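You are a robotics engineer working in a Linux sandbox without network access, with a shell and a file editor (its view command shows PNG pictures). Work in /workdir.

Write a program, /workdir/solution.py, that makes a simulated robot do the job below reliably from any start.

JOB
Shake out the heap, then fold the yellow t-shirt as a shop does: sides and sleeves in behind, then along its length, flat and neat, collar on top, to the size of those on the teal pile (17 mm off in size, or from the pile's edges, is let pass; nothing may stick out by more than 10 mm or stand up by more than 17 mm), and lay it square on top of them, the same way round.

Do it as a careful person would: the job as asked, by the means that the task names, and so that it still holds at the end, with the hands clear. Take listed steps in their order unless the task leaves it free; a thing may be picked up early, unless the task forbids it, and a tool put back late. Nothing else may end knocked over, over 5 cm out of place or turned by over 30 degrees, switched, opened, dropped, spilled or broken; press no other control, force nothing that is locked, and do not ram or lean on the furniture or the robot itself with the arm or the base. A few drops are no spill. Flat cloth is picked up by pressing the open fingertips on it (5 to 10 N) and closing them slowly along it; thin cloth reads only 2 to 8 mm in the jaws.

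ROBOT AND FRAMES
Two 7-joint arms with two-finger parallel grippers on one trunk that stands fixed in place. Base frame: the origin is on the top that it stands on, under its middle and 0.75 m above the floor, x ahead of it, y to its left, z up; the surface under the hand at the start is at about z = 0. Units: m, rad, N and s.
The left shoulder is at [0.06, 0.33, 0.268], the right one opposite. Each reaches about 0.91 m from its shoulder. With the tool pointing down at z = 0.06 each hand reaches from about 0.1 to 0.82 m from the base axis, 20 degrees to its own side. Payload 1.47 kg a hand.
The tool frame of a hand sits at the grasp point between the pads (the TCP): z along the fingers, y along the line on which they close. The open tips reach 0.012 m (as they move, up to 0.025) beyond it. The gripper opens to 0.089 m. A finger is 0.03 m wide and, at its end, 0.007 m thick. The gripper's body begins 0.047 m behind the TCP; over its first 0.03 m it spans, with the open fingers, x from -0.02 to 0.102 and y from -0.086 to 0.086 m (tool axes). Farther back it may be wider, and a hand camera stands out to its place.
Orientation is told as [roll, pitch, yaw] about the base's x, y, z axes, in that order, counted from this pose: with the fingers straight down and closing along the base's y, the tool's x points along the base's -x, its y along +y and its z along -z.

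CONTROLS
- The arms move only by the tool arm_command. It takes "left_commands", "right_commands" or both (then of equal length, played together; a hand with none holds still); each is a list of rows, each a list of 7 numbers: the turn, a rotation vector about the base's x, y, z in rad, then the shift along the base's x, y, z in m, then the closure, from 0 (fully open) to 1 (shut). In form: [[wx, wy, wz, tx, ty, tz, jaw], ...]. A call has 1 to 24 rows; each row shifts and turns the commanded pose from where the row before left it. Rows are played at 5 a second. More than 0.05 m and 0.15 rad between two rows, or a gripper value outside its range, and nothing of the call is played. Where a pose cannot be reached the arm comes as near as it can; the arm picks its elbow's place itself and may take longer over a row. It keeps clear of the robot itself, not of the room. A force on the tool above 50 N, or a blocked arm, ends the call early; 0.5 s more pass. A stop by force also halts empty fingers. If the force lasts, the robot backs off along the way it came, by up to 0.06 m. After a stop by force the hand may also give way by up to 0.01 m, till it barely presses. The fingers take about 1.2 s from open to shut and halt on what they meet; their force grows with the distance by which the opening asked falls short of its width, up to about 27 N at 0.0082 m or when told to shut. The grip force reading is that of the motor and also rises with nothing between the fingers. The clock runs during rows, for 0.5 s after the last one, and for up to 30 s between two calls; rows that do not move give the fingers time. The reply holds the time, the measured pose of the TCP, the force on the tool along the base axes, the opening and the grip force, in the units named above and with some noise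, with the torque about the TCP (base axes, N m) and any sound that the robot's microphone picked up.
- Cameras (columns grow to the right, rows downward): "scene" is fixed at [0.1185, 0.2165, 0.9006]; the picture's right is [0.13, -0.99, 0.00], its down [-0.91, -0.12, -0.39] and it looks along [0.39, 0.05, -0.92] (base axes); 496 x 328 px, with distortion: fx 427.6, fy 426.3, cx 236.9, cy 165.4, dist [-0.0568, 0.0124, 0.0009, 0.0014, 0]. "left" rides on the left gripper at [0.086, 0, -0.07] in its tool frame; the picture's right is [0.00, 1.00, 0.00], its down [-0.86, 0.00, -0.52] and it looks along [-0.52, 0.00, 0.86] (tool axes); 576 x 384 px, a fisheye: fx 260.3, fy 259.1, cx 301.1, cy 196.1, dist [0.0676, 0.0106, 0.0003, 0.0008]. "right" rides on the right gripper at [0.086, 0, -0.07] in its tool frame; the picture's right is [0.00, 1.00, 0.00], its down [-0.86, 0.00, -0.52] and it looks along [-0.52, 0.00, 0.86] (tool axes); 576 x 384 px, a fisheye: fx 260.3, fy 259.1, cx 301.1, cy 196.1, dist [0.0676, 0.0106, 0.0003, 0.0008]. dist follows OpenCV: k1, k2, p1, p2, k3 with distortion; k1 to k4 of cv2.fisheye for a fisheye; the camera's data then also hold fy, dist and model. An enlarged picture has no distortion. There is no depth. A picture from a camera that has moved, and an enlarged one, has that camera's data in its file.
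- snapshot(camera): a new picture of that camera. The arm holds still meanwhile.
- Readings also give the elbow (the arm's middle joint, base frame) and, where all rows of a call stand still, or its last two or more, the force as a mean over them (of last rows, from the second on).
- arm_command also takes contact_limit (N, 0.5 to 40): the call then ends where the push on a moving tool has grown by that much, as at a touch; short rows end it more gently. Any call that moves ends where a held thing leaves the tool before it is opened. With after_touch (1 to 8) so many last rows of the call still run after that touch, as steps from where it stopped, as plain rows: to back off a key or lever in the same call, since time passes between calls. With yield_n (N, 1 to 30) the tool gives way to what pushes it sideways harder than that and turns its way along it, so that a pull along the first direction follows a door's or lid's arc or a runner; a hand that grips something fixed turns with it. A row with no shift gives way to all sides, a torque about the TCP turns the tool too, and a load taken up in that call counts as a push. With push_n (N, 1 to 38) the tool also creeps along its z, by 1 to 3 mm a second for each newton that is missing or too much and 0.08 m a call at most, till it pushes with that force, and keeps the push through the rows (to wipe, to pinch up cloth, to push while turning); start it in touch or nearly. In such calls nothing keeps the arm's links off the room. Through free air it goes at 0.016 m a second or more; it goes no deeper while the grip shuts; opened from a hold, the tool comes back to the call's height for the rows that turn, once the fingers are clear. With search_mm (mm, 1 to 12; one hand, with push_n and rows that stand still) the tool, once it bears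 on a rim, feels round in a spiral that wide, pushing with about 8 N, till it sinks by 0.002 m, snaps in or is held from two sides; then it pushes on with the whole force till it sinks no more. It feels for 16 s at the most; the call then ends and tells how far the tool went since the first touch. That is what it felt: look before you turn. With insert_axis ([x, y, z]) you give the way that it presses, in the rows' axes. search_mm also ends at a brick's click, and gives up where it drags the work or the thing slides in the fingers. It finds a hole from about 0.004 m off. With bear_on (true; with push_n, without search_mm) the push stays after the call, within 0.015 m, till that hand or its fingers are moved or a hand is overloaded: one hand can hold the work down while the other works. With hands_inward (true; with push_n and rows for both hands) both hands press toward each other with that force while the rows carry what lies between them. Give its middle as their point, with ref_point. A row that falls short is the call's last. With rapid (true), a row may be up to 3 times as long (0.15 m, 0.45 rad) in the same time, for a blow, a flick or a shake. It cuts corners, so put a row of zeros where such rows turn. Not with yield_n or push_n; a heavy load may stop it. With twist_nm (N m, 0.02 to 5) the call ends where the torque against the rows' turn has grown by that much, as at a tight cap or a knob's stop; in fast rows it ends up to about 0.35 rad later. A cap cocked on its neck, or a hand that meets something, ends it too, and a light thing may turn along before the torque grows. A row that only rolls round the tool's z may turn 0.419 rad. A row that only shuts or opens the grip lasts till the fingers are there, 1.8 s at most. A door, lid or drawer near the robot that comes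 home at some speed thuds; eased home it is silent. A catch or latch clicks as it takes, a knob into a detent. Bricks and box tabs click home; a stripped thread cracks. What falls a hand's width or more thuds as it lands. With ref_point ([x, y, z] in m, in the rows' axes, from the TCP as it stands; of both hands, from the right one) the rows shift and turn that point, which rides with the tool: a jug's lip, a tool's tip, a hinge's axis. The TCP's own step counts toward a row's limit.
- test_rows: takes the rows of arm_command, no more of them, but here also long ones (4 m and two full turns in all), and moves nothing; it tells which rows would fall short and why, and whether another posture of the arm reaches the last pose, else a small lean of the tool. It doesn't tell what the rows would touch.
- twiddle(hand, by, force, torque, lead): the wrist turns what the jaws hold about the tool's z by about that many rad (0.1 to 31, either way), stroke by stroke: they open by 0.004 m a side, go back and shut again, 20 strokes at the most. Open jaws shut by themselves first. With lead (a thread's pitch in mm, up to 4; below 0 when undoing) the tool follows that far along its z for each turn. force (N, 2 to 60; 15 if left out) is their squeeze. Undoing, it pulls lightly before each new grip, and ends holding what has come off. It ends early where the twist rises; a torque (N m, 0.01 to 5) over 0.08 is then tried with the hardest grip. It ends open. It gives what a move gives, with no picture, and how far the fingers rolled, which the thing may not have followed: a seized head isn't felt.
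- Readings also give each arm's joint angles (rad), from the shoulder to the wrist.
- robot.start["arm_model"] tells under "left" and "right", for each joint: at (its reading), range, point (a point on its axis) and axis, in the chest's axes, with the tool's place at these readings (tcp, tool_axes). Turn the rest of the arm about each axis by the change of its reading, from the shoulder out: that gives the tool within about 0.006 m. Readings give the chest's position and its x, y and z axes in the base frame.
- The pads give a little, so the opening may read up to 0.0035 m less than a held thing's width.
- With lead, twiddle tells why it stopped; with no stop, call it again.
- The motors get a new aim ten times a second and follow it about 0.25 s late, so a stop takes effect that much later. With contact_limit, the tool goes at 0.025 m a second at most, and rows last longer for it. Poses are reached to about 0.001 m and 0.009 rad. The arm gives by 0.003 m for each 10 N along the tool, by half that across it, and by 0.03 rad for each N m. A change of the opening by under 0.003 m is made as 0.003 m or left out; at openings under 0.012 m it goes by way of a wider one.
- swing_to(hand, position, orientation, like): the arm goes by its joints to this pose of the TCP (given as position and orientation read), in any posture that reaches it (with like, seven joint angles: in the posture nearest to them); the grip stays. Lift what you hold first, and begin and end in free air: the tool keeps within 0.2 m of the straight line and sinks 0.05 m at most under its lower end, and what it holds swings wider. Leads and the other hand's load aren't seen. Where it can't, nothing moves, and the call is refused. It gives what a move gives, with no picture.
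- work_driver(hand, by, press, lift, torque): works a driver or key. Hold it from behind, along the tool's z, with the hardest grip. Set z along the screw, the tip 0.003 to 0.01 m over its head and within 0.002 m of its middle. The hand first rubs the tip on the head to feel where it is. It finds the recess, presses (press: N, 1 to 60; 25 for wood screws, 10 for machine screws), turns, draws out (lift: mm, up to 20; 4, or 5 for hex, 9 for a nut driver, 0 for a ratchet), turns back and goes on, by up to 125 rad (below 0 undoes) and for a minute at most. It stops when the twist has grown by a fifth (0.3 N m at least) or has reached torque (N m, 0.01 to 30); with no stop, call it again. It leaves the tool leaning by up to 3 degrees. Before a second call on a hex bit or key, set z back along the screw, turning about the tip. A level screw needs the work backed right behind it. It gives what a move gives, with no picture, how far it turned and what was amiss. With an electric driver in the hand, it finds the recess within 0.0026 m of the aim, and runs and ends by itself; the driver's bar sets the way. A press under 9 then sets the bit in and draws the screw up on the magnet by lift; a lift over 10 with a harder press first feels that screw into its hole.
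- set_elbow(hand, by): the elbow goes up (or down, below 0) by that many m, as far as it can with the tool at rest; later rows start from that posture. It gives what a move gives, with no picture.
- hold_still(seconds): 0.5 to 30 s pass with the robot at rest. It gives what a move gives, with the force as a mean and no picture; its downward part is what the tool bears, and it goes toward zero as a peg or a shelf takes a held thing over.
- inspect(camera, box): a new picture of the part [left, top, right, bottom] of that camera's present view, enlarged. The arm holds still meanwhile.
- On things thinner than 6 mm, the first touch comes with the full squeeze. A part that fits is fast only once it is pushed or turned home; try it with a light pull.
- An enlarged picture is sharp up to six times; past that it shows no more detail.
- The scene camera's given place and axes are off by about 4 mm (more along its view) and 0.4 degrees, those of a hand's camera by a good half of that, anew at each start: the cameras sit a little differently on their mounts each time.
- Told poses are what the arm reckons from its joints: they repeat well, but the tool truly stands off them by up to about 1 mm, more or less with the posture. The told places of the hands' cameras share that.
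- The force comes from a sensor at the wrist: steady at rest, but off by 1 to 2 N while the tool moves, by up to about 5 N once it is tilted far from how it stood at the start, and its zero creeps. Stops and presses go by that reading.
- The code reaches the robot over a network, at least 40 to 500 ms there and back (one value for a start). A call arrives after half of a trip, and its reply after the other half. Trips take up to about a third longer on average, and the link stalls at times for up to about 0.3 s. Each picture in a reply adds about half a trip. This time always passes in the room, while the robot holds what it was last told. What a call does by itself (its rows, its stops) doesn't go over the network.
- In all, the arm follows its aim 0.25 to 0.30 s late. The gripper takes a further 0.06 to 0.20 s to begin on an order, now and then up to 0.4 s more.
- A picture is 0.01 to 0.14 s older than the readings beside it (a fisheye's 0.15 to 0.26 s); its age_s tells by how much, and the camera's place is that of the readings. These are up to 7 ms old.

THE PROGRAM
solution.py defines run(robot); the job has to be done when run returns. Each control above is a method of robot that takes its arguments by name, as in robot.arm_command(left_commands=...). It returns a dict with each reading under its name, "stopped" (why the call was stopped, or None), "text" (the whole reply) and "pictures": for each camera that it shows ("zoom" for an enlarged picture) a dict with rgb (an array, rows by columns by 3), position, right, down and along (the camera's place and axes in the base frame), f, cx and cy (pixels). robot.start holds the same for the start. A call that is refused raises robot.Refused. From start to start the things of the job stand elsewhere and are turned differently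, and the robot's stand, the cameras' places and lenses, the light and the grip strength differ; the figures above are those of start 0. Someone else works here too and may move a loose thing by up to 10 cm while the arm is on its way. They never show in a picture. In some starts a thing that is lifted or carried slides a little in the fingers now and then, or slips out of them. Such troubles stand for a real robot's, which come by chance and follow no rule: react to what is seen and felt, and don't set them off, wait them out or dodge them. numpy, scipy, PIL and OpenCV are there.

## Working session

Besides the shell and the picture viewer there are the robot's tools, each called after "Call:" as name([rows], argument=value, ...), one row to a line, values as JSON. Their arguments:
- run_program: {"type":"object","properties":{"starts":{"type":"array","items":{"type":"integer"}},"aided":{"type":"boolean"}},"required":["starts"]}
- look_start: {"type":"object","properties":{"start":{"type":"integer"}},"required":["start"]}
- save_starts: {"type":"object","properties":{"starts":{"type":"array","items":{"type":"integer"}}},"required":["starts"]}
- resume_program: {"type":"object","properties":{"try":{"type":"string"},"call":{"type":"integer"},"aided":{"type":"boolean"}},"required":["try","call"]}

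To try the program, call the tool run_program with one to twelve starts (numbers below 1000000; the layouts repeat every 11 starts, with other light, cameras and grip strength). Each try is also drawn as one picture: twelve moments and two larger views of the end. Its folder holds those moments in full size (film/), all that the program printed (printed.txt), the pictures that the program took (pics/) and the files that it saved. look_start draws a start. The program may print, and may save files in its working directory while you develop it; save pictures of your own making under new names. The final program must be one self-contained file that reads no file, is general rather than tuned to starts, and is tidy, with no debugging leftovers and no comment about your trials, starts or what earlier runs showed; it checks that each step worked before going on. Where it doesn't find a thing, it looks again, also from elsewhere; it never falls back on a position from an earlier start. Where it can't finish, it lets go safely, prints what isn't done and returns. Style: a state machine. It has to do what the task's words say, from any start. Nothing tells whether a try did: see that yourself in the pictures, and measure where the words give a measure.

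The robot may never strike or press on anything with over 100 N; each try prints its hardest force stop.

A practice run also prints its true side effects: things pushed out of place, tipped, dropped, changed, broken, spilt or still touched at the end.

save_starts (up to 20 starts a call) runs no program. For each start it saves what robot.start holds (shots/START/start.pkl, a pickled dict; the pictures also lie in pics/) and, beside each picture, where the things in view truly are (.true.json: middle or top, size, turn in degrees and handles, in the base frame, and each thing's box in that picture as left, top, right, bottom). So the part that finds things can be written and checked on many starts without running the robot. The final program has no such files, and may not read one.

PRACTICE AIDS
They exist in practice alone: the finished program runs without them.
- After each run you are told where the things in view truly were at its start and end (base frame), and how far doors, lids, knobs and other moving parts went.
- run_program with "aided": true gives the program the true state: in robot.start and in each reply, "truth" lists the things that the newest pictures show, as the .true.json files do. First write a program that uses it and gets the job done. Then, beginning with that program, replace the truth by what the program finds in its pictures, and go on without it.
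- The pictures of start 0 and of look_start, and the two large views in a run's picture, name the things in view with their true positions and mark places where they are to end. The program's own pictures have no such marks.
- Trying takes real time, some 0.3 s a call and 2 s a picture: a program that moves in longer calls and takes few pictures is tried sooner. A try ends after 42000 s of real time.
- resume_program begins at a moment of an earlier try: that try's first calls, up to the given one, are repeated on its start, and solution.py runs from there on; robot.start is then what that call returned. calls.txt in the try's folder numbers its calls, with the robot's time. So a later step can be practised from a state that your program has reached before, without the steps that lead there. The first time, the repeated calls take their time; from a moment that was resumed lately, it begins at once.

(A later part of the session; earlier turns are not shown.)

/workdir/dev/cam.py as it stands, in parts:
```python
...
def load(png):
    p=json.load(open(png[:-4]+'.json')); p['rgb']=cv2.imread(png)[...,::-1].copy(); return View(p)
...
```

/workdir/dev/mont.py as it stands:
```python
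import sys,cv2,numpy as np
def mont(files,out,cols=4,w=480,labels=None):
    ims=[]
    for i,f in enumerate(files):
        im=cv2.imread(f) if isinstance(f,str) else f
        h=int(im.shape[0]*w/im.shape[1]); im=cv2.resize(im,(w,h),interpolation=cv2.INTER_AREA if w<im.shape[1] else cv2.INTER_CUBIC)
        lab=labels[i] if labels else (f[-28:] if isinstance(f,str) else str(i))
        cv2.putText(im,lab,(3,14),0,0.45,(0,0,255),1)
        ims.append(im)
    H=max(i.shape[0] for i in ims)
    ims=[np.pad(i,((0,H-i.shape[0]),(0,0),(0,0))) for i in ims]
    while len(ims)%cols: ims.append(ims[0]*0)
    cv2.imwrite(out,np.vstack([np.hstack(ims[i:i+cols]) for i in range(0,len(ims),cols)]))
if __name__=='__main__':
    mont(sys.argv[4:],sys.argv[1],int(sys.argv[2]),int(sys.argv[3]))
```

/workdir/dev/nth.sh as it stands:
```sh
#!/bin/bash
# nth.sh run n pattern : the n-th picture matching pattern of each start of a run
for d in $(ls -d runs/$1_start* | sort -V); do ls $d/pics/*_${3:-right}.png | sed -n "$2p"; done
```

View /workdir/view/s1.png

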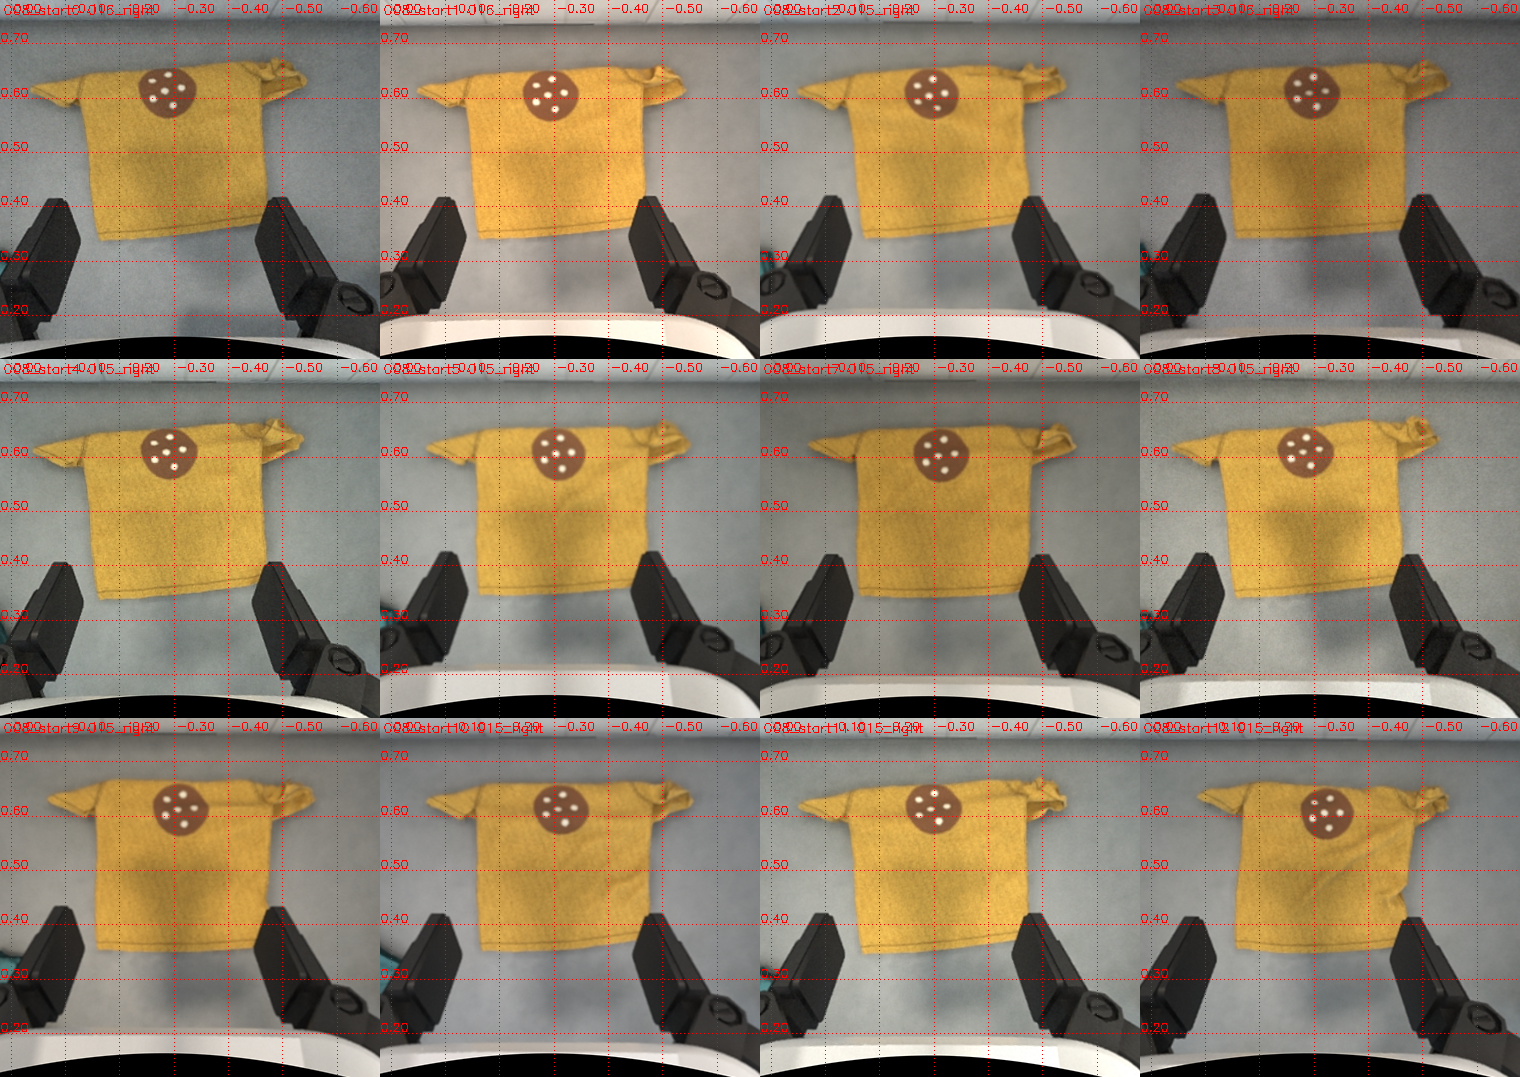

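View /workdir/view/s2.png

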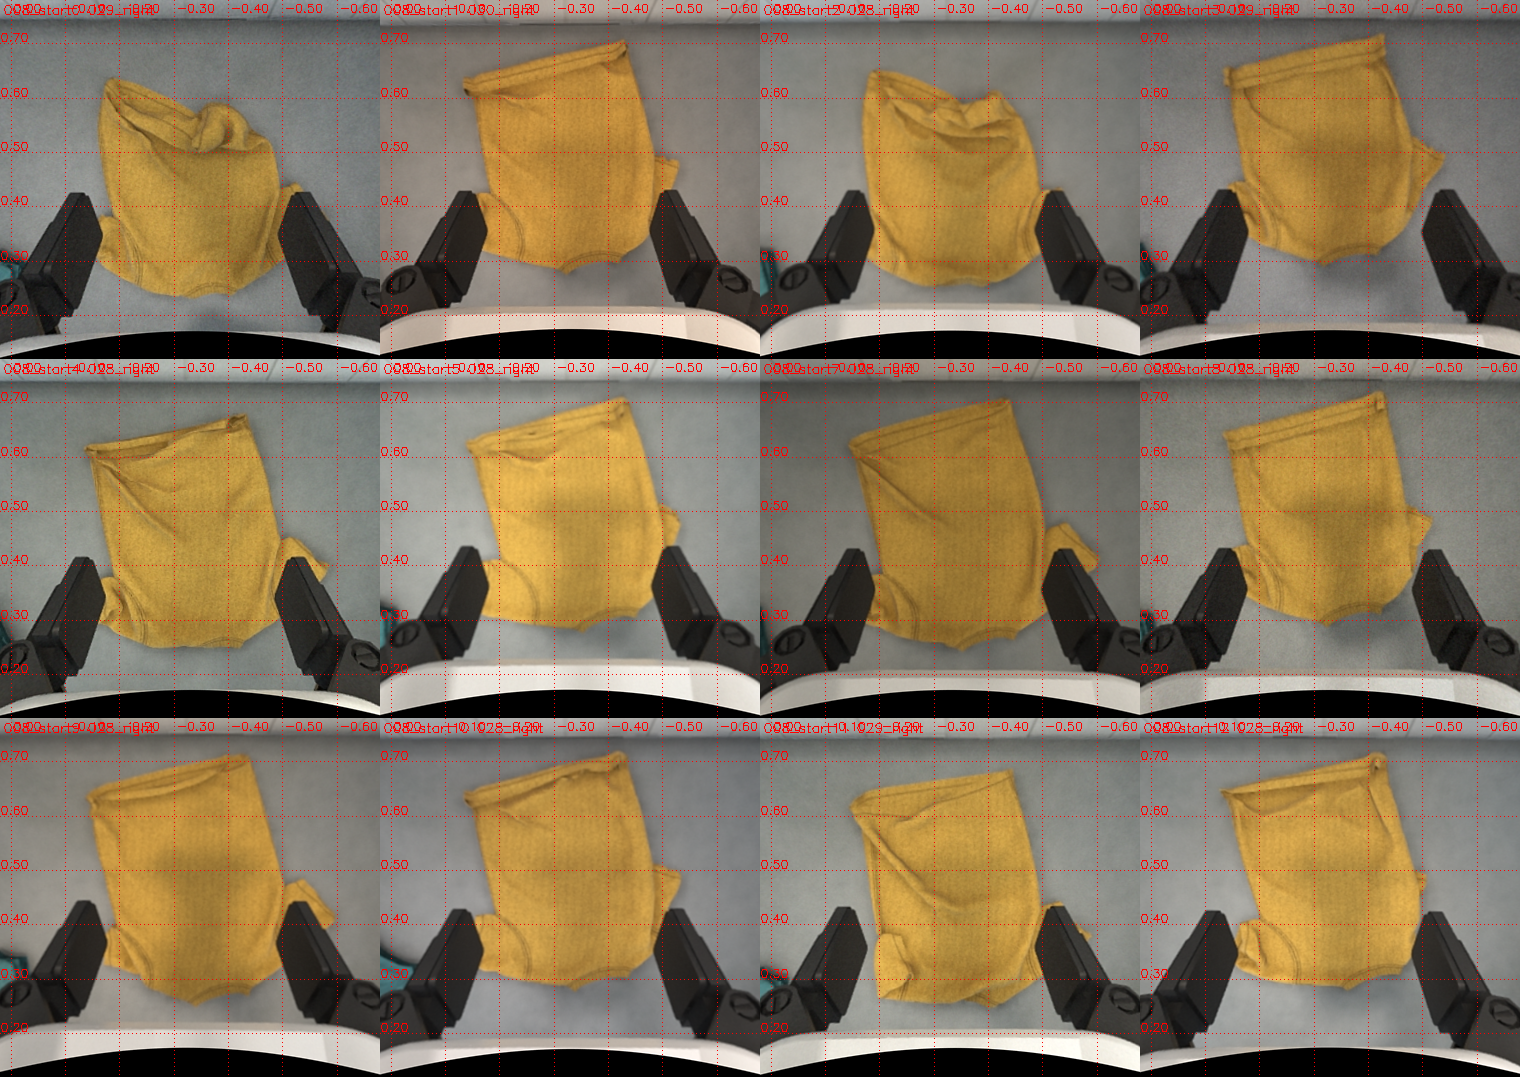

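View /workdir/view/s3.png

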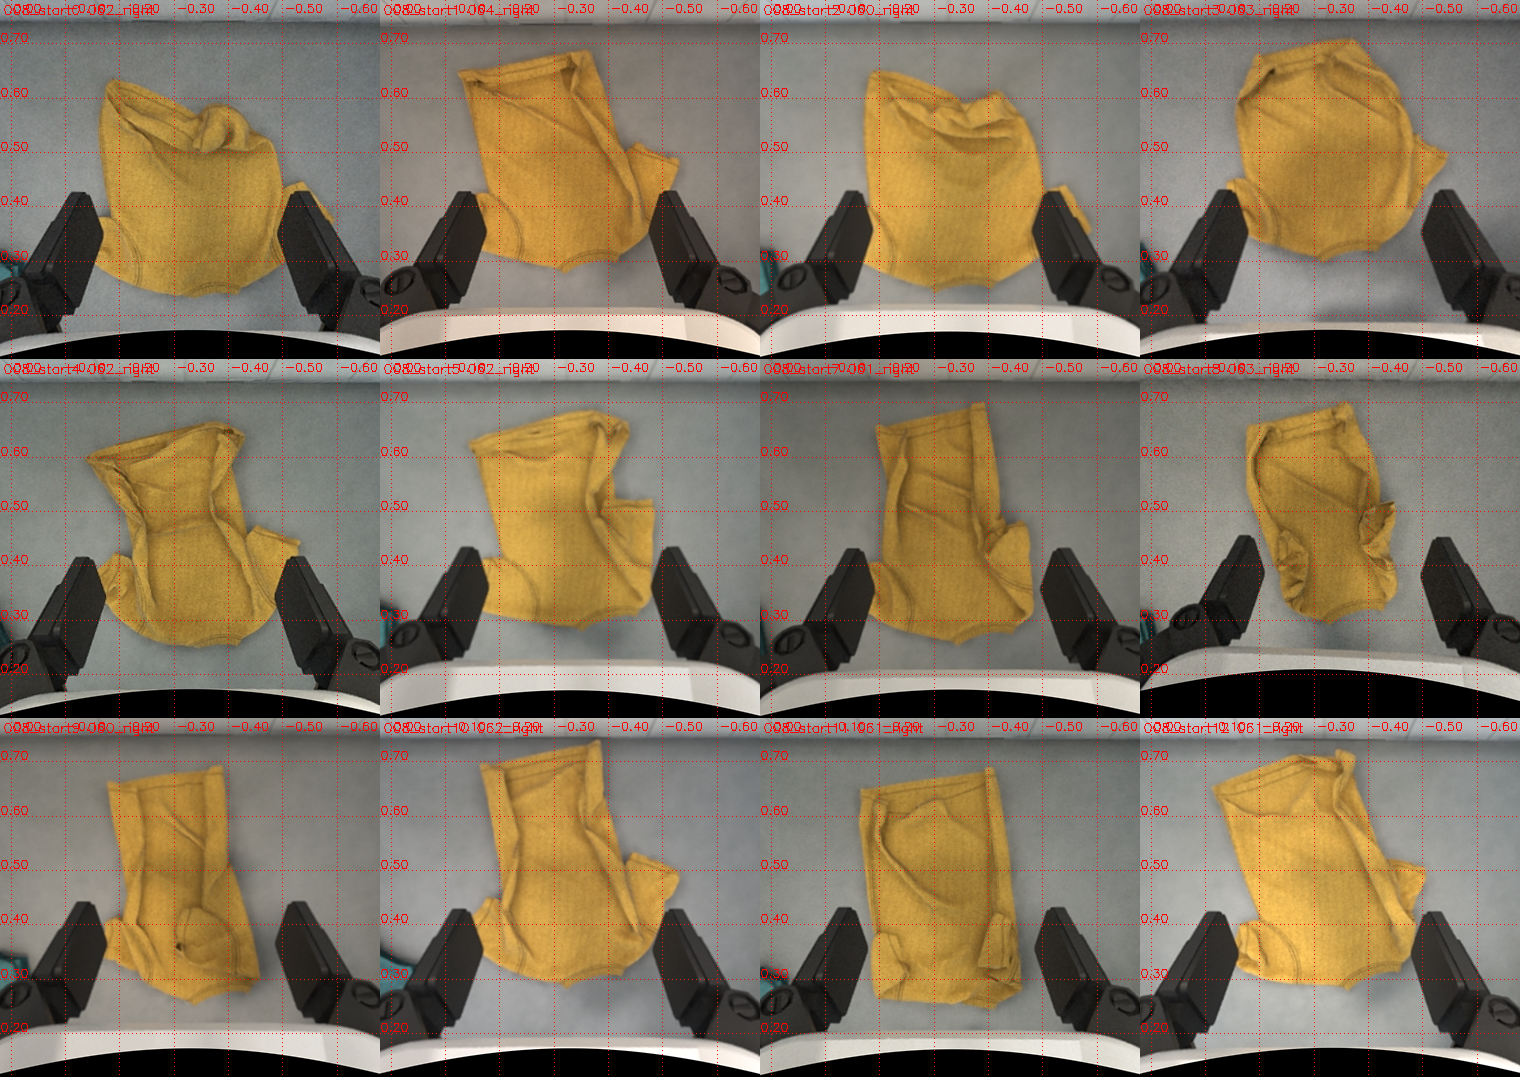

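```bash
cd /workdir; python3 dev/mont.py view/a.png 4 400 $(dev/nth.sh 008 6); for s in 0 1 2 3 4 5 7 8 9 10 11 12; do echo "== $s $(head -1 runs/008_start$s/log.txt)"; grep -E "pinched" runs/008_start$s/log.txt | sed -E 's/.*#([0-9]+)\] pinched l [^f]*f(\[[^]]*\]) g([0-9.]+) r \[([^]]*)\] f(\[[^]]*\]) g([0-9.]+).*/\1 \3 | \5 \6/' | tr '\n' ';'; echo; grep "TRUTH hang" runs/008_start$s/log.txt;  done | cut -c1-330
```

```text
== 0 variant 0 0
7 0.0032 | [1.3, 1.0, 8.0] 0.0036;16 0.0024 | [1.3, 0.1, 5.6] 0.0020;25 0.0392 | [0.0, 0.0, 0.4] 0.0000;31 0.0396 | [-0.4, 0.0, 4.3] 0.0000;37 0.0396 | [-0.8, 0.3, 5.6] 0.0000;43 0.0396 | [-1.9, 3.1, 13.1] 0.0000;
  TRUTH hang right [[0.204, -0.239, 0.458], [0.26, -0.526, 0.459], [0.249, -0.548, 0.111], [0.188, -0.203, 0.145]] neck [0.211, -0.375, 0.039] top 0.475 open 0.17
== 1 variant 1 0
7 0.0032 | [0.8, 1.2, 7.0] 0.0040;16 0.0048 | [-0.6, 2.3, 6.8] 0.0051;25 0.0397 | [0.4, -0.2, 0.1] 0.0000;31 0.0397 | [0.1, -1.2, 5.7] 0.0032;37 0.0397 | [0.7, -0.4, 0.6] 0.0000;43 0.0397 | [-1.7, 3.0, 15.8] 0.0045;
  TRUTH hang right [[0.197, -0.246, 0.458], [0.267, -0.508, 0.471], [0.263, -0.561, 0.147], [0.189, -0.22, 0.157]] neck [0.268, -0.378, 0.061] top 0.483 open 0.17
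== 2 variant 0 1
7 0.0041 | [1.4, 0.8, 7.2] 0.0033;16 0.0033 | [-0.5, -0.4, 7.8] 0.0019;25 0.0403 | [-0.7, -0.6, 5.3] 0.0000;31 0.0403 | [0.7, -2.8, 9.3] 0.0000;37 0.0403 | [-2.4, 1.1, 13.5] 0.0000;43 0.0403 | [-0.3, 1.2, 6.3] 0.0000;
  TRUTH hang right [[0.205, -0.243, 0.459], [0.255, -0.517, 0.454], [0.238, -0.547, 0.108], [0.166, -0.245, 0.146]] neck [0.234, -0.352, 0.044] top 0.478 open 0.16
== 3 variant 1 1
7 0.0035 | [0.4, 1.9, 7.9] 0.0040;16 0.0053 | [0.3, 3.6, 6.5] 0.0035;25 0.0396 | [-0.3, -0.6, 5.9] 0.0033;31 0.0396 | [-0.1, 0.5, 0.9] 0.0000;37 0.0396 | [-0.5, 1.4, 17.6] 0.0024;43 0.0396 | [0.6, 0.4, 0.7] 0.0000;
  TRUTH hang right [[0.198, -0.244, 0.459], [0.26, -0.508, 0.468], [0.275, -0.563, 0.149], [0.204, -0.199, 0.166]] neck [0.256, -0.373, 0.07] top 0.479 open 0.18
== 4 variant 0 2
7 0.0031 | [0.8, -1.1, 8.3] 0.0043;16 0.0023 | [1.0, 0.2, 4.9] 0.0020;25 0.0410 | [0.2, -0.7, 3.0] 0.0016;31 0.0410 | [0.1, -0.2, 0.4] 0.0000;37 0.0410 | [-0.2, 0.4, 5.9] 0.0027;43 0.0410 | [-0.1, -0.6, 0.6] 0.0000;
  TRUTH hang right [[0.205, -0.24, 0.458], [0.258, -0.523, 0.456], [0.256, -0.559, 0.117], [0.176, -0.226, 0.137]] neck [0.22, -0.368, 0.038] top 0.475 open 0.17
== 5 variant 1 2
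7 0.0036 | [1.4, 0.4, 8.3] 0.0043;16 0.0032 | [-1.5, 2.2, 6.8] 0.0040;25 0.0396 | [-0.2, -0.2, 0.3] 0.0000;31 0.0396 | [-1.0, -1.7, 5.8] 0.0000;37 0.0396 | [-0.3, 0.9, 6.1] 0.0036;43 0.0396 | [-0.5, -0.2, 0.4] 0.0000;
  TRUTH hang right [[0.201, -0.243, 0.458], [0.26, -0.509, 0.47], [0.247, -0.554, 0.154], [0.178, -0.25, 0.13]] neck [0.26, -0.398, 0.059] top 0.482 open 0.18
== 7 variant 0 3
7 0.0032 | [0.8, 0.6, 7.7] 0.0036;16 0.0040 | [-0.1, -0.3, 3.1] 0.0027;25 0.0397 | [-0.3, -0.6, 3.6] 0.0000;31 0.0397 | [-0.1, -0.4, 5.1] 0.0036;37 0.0397 | [-0.3, 1.1, 5.1] 0.0044;43 0.0397 | [-5.0, 6.1, 14.1] 0.0000;
  TRUTH hang right [[0.203, -0.228, 0.459], [0.265, -0.517, 0.471], [0.232, -0.562, 0.126], [0.198, -0.209, 0.143]] neck [0.228, -0.392, 0.048] top 0.481 open 0.15
== 8 variant 1 3
7 0.0032 | [0.8, 1.1, 7.1] 0.0056;16 0.0028 | [-2.4, 3.0, 11.5] 0.0036;25 0.0384 | [-0.4, -0.8, 4.5] 0.0040;31 0.0384 | [-0.7, -1.5, 5.6] 0.0032;37 0.0384 | [-0.7, 2.9, 12.0] 0.0032;43 0.0384 | [-1.5, 2.3, 14.0] 0.0036;
  TRUTH hang right [[0.196, -0.245, 0.461], [0.272, -0.505, 0.461], [0.271, -0.532, 0.147], [0.2, -0.206, 0.163]] neck [0.267, -0.372, 0.066] top 0.472 open 0.17
== 9 variant 0 4
7 0.0035 | [0.4, -0.2, 7.0] 0.0040;16 0.0047 | [0.1, -0.6, 4.6] 0.0025;25 0.0395 | [-0.1, -0.3, -0.2] 0.0000;31 0.0395 | [0.0, -0.8, 4.1] 0.0015;37 0.0395 | [-0.3, 0.4, 7.2] 0.0040;43 0.0395 | [-0.6, -0.2, 6.8] 0.0000;
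  TRUTH hang right [[0.205, -0.236, 0.455], [0.267, -0.52, 0.469], [0.266, -0.585, 0.135], [0.193, -0.211, 0.14]] neck [0.233, -0.389, 0.053] top 0.477 open 0.15
== 10 variant 1 4
7 0.0036 | [1.4, 1.1, 5.3] 0.0048;16 0.0023 | [0.8, 3.3, 5.2] 0.0040;25 0.0397 | [-0.4, -0.7, 5.9] 0.0000;31 0.0397 | [0.2, -0.5, 2.8] 0.0008;37 0.0397 | [0.1, 0.1, 0.1] 0.0000;43 0.0397 | [-0.9, 1.4, 7.7] 0.0036;
  TRUTH hang right [[0.207, -0.242, 0.46], [0.27, -0.507, 0.459], [0.268, -0.55, 0.149], [0.177, -0.24, 0.143]] neck [0.257, -0.387, 0.055] top 0.478 open 0.15
== 11 variant 0 5
7 0.0036 | [1.3, 0.6, 7.0] 0.0039;16 0.0023 | [1.4, 0.4, 4.0] 0.0016;25 0.0403 | [0.5, -1.3, 4.2] 0.0000;31 0.0403 | [0.7, -2.0, 5.9] 0.0023;37 0.0403 | [0.5, 1.2, 6.0] 0.0029;43 0.0403 | [0.1, 2.3, 13.5] 0.0000;
  TRUTH hang right [[0.206, -0.241, 0.458], [0.258, -0.525, 0.461], [0.268, -0.579, 0.126], [0.173, -0.267, 0.139]] neck [0.239, -0.374, 0.035] top 0.476 open 0.18
== 12 variant 1 5
7 0.0031 | [1.3, 1.4, 7.6] 0.0055;16 0.0027 | [-0.9, 3.2, 7.3] 0.0039;25 0.0398 | [0.2, 0.1, 0.1] 0.0000;31 0.0398 | [0.3, -0.6, 4.1] 0.0000;37 0.0398 | [-0.1, 0.1, 0.4] 0.0000;43 0.0398 | [-2.4, 3.0, 15.2] 0.0035;
  TRUTH hang right [[0.219, -0.239, 0.464], [0.268, -0.507, 0.459], [0.274, -0.543, 0.154], [0.19, -0.215, 0.153]] neck [0.256, -0.41, 0.058] top 0.482 open 0.15
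```

View /workdir/runs/008_start9/film.png

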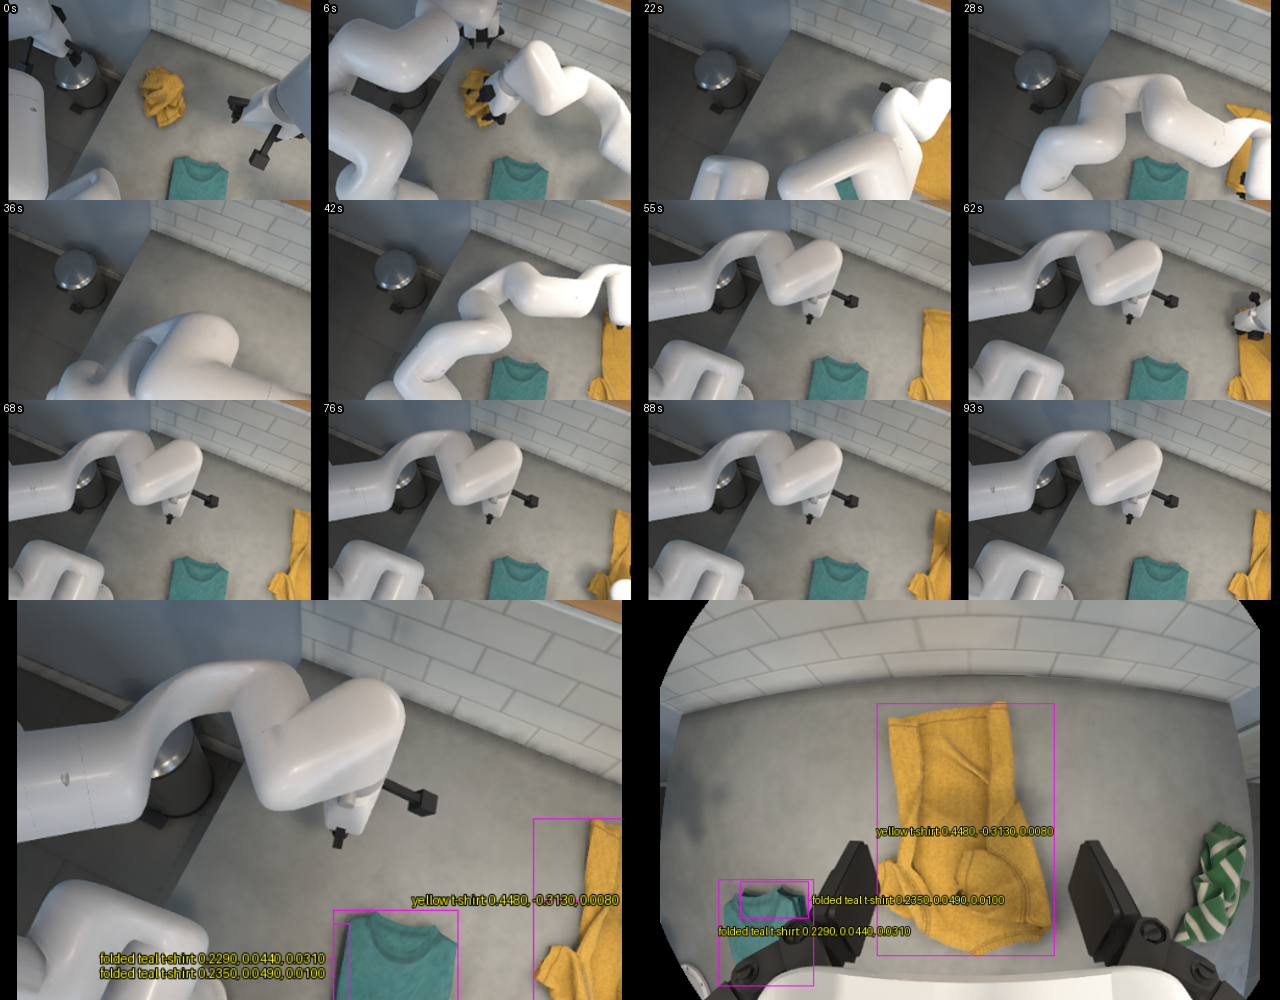

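```bash
cd /workdir
python3 - <<'E'
import json,numpy as np,glob
for n in range(11):
    T=[]
    for f in glob.glob(f'shots/{n}/pics/*.true.json'): T+=json.load(open(f))['things']
    p=[t for t in T if t['name'].startswith('folded') and t['centre'][2]>0.02]
    if not p: print(n,'none'); continue
    p=p[0]; a=np.radians(p['yaw']+90); u=np.array([np.cos(a),np.sin(a)]); l=np.array([-u[1],u[0]]); c=np.array(p['centre'][:2])
    bl=c-0.1145*u+0.08*l; br=c-0.1145*u-0.08*l
    print(n,c,round(p['yaw']+90),'BL',bl.round(3),'toLbase %.3f'%np.linalg.norm(bl-[0.06,0.33]),'BR',br.round(3),'mast %.3f'%np.linalg.norm(br), 'xmax %.3f'%(c[0]+0.1145*abs(u[0])+0.095*abs(u[1])),'ymin %.3f'%(c[1]-0.1145*abs(u[1])-0.095*abs(u[0])))
E
python3 dev/mont.py view/a.png 3 520 runs/008_start0/pics/003_right.png runs/008_start1/pics/003_right.png runs/008_start0/pics/002_left.png runs/008_start1/pics/018_left.png runs/008_start1/pics/023_right.png runs/008_start3/pics/023_right.png; ls runs/007_start0/pics | grep png
```

```text
0 [0.214 0.06 ] -1 BL [0.101 0.142] toLbase 0.192 BR [ 0.098 -0.018] mast 0.100 xmax 0.330 ymin -0.037
1 [0.2   0.134] 12 BL [0.071 0.188] toLbase 0.142 BR [0.105 0.032] mast 0.109 xmax 0.332 ymin 0.017
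2 [0.206 0.067] 14 BL [0.076 0.117] toLbase 0.214 BR [ 0.114 -0.038] mast 0.121 xmax 0.340 ymin -0.053
3 [0.21  0.049] 30 BL [0.071 0.061] toLbase 0.269 BR [ 0.151 -0.078] mast 0.170 xmax 0.357 ymin -0.091
4 [0.235 0.075] 33 BL [0.095 0.08 ] toLbase 0.253 BR [ 0.183 -0.054] mast 0.190 xmax 0.383 ymin -0.067
5 [0.228 0.081] 0 BL [0.114 0.161] toLbase 0.177 BR [0.114 0.001] mast 0.114 xmax 0.343 ymin -0.014
6 [0.199 0.102] -11 BL [0.102 0.202] toLbase 0.134 BR [0.071 0.045] mast 0.085 xmax 0.330 ymin -0.013
7 [0.214 0.094] 14 BL [0.084 0.144] toLbase 0.188 BR [ 0.122 -0.011] mast 0.123 xmax 0.348 ymin -0.026
8 [0.2   0.062] 14 BL [0.07  0.112] toLbase 0.218 BR [ 0.108 -0.043] mast 0.117 xmax 0.334 ymin -0.058
9 [0.229 0.044] 11 BL [0.101 0.101] toLbase 0.233 BR [ 0.132 -0.056] mast 0.143 xmax 0.360 ymin -0.071
10 [0.258 0.041] -31 BL [0.201 0.169] toLbase 0.214 BR [0.119 0.031] mast 0.123 xmax 0.405 ymin -0.099
000_left.png
000_right.png
000_scene.png[ WARN:0@0.045] global loadsave.cpp:275 findDecoder imread_('runs/008_start1/pics/023_right.png'): can't open/read file: check file path/integrity
Traceback (most recent call last):
  File "/workdir/dev/mont.py", line 15, in <module>
    mont(sys.argv[4:],sys.argv[1],int(sys.argv[2]),int(sys.argv[3]))
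    ~~~~^^^^^^^^^^^^^^^^^^^^^^^^^^^^^^^^^^^^^^^^^^^^^^^^^^^^^^^^^^^^
  File "/workdir/dev/mont.py", line 6, in mont
    h=int(im.shape[0]*w/im.shape[1]); im=cv2.resize(im,(w,h),interpolation=cv2.INTER_AREA if w<im.shape[1] else cv2.INTER_CUBIC)
          ^^^^^^^^
AttributeError: 'NoneType' object has no attribute 'shape'
```

View /workdir/view/a.png

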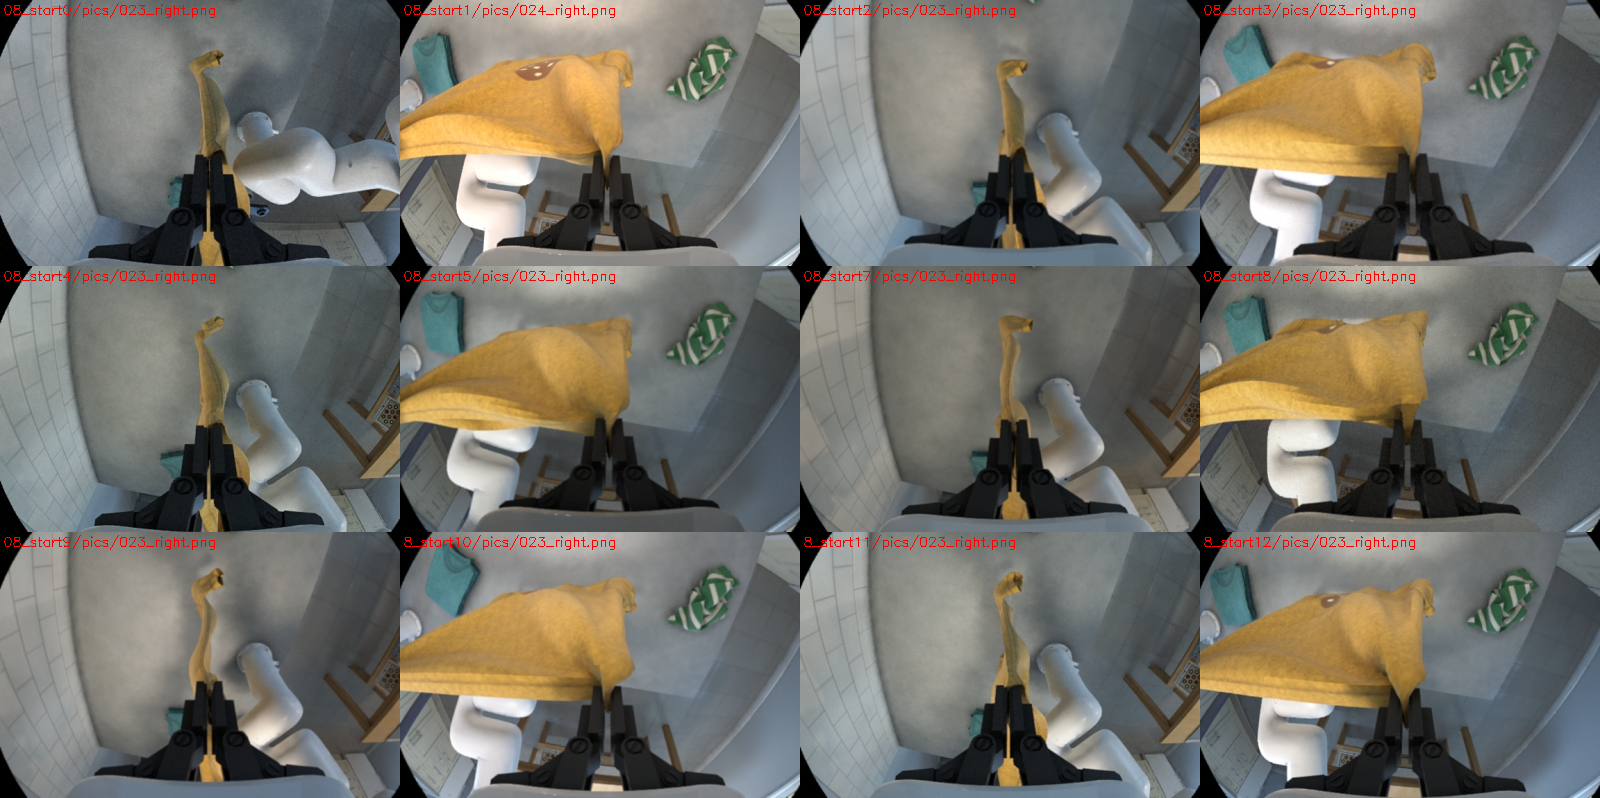

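```bash
cd /workdir; python3 dev/mont.py view/a.png 3 520 runs/008_start0/pics/003_right.png runs/008_start1/pics/003_right.png runs/008_start10/pics/003_right.png runs/008_start0/pics/002_left.png runs/008_start0/pics/006_left.png runs/008_start0/pics/007_right.png
```

```text
(no output)
```

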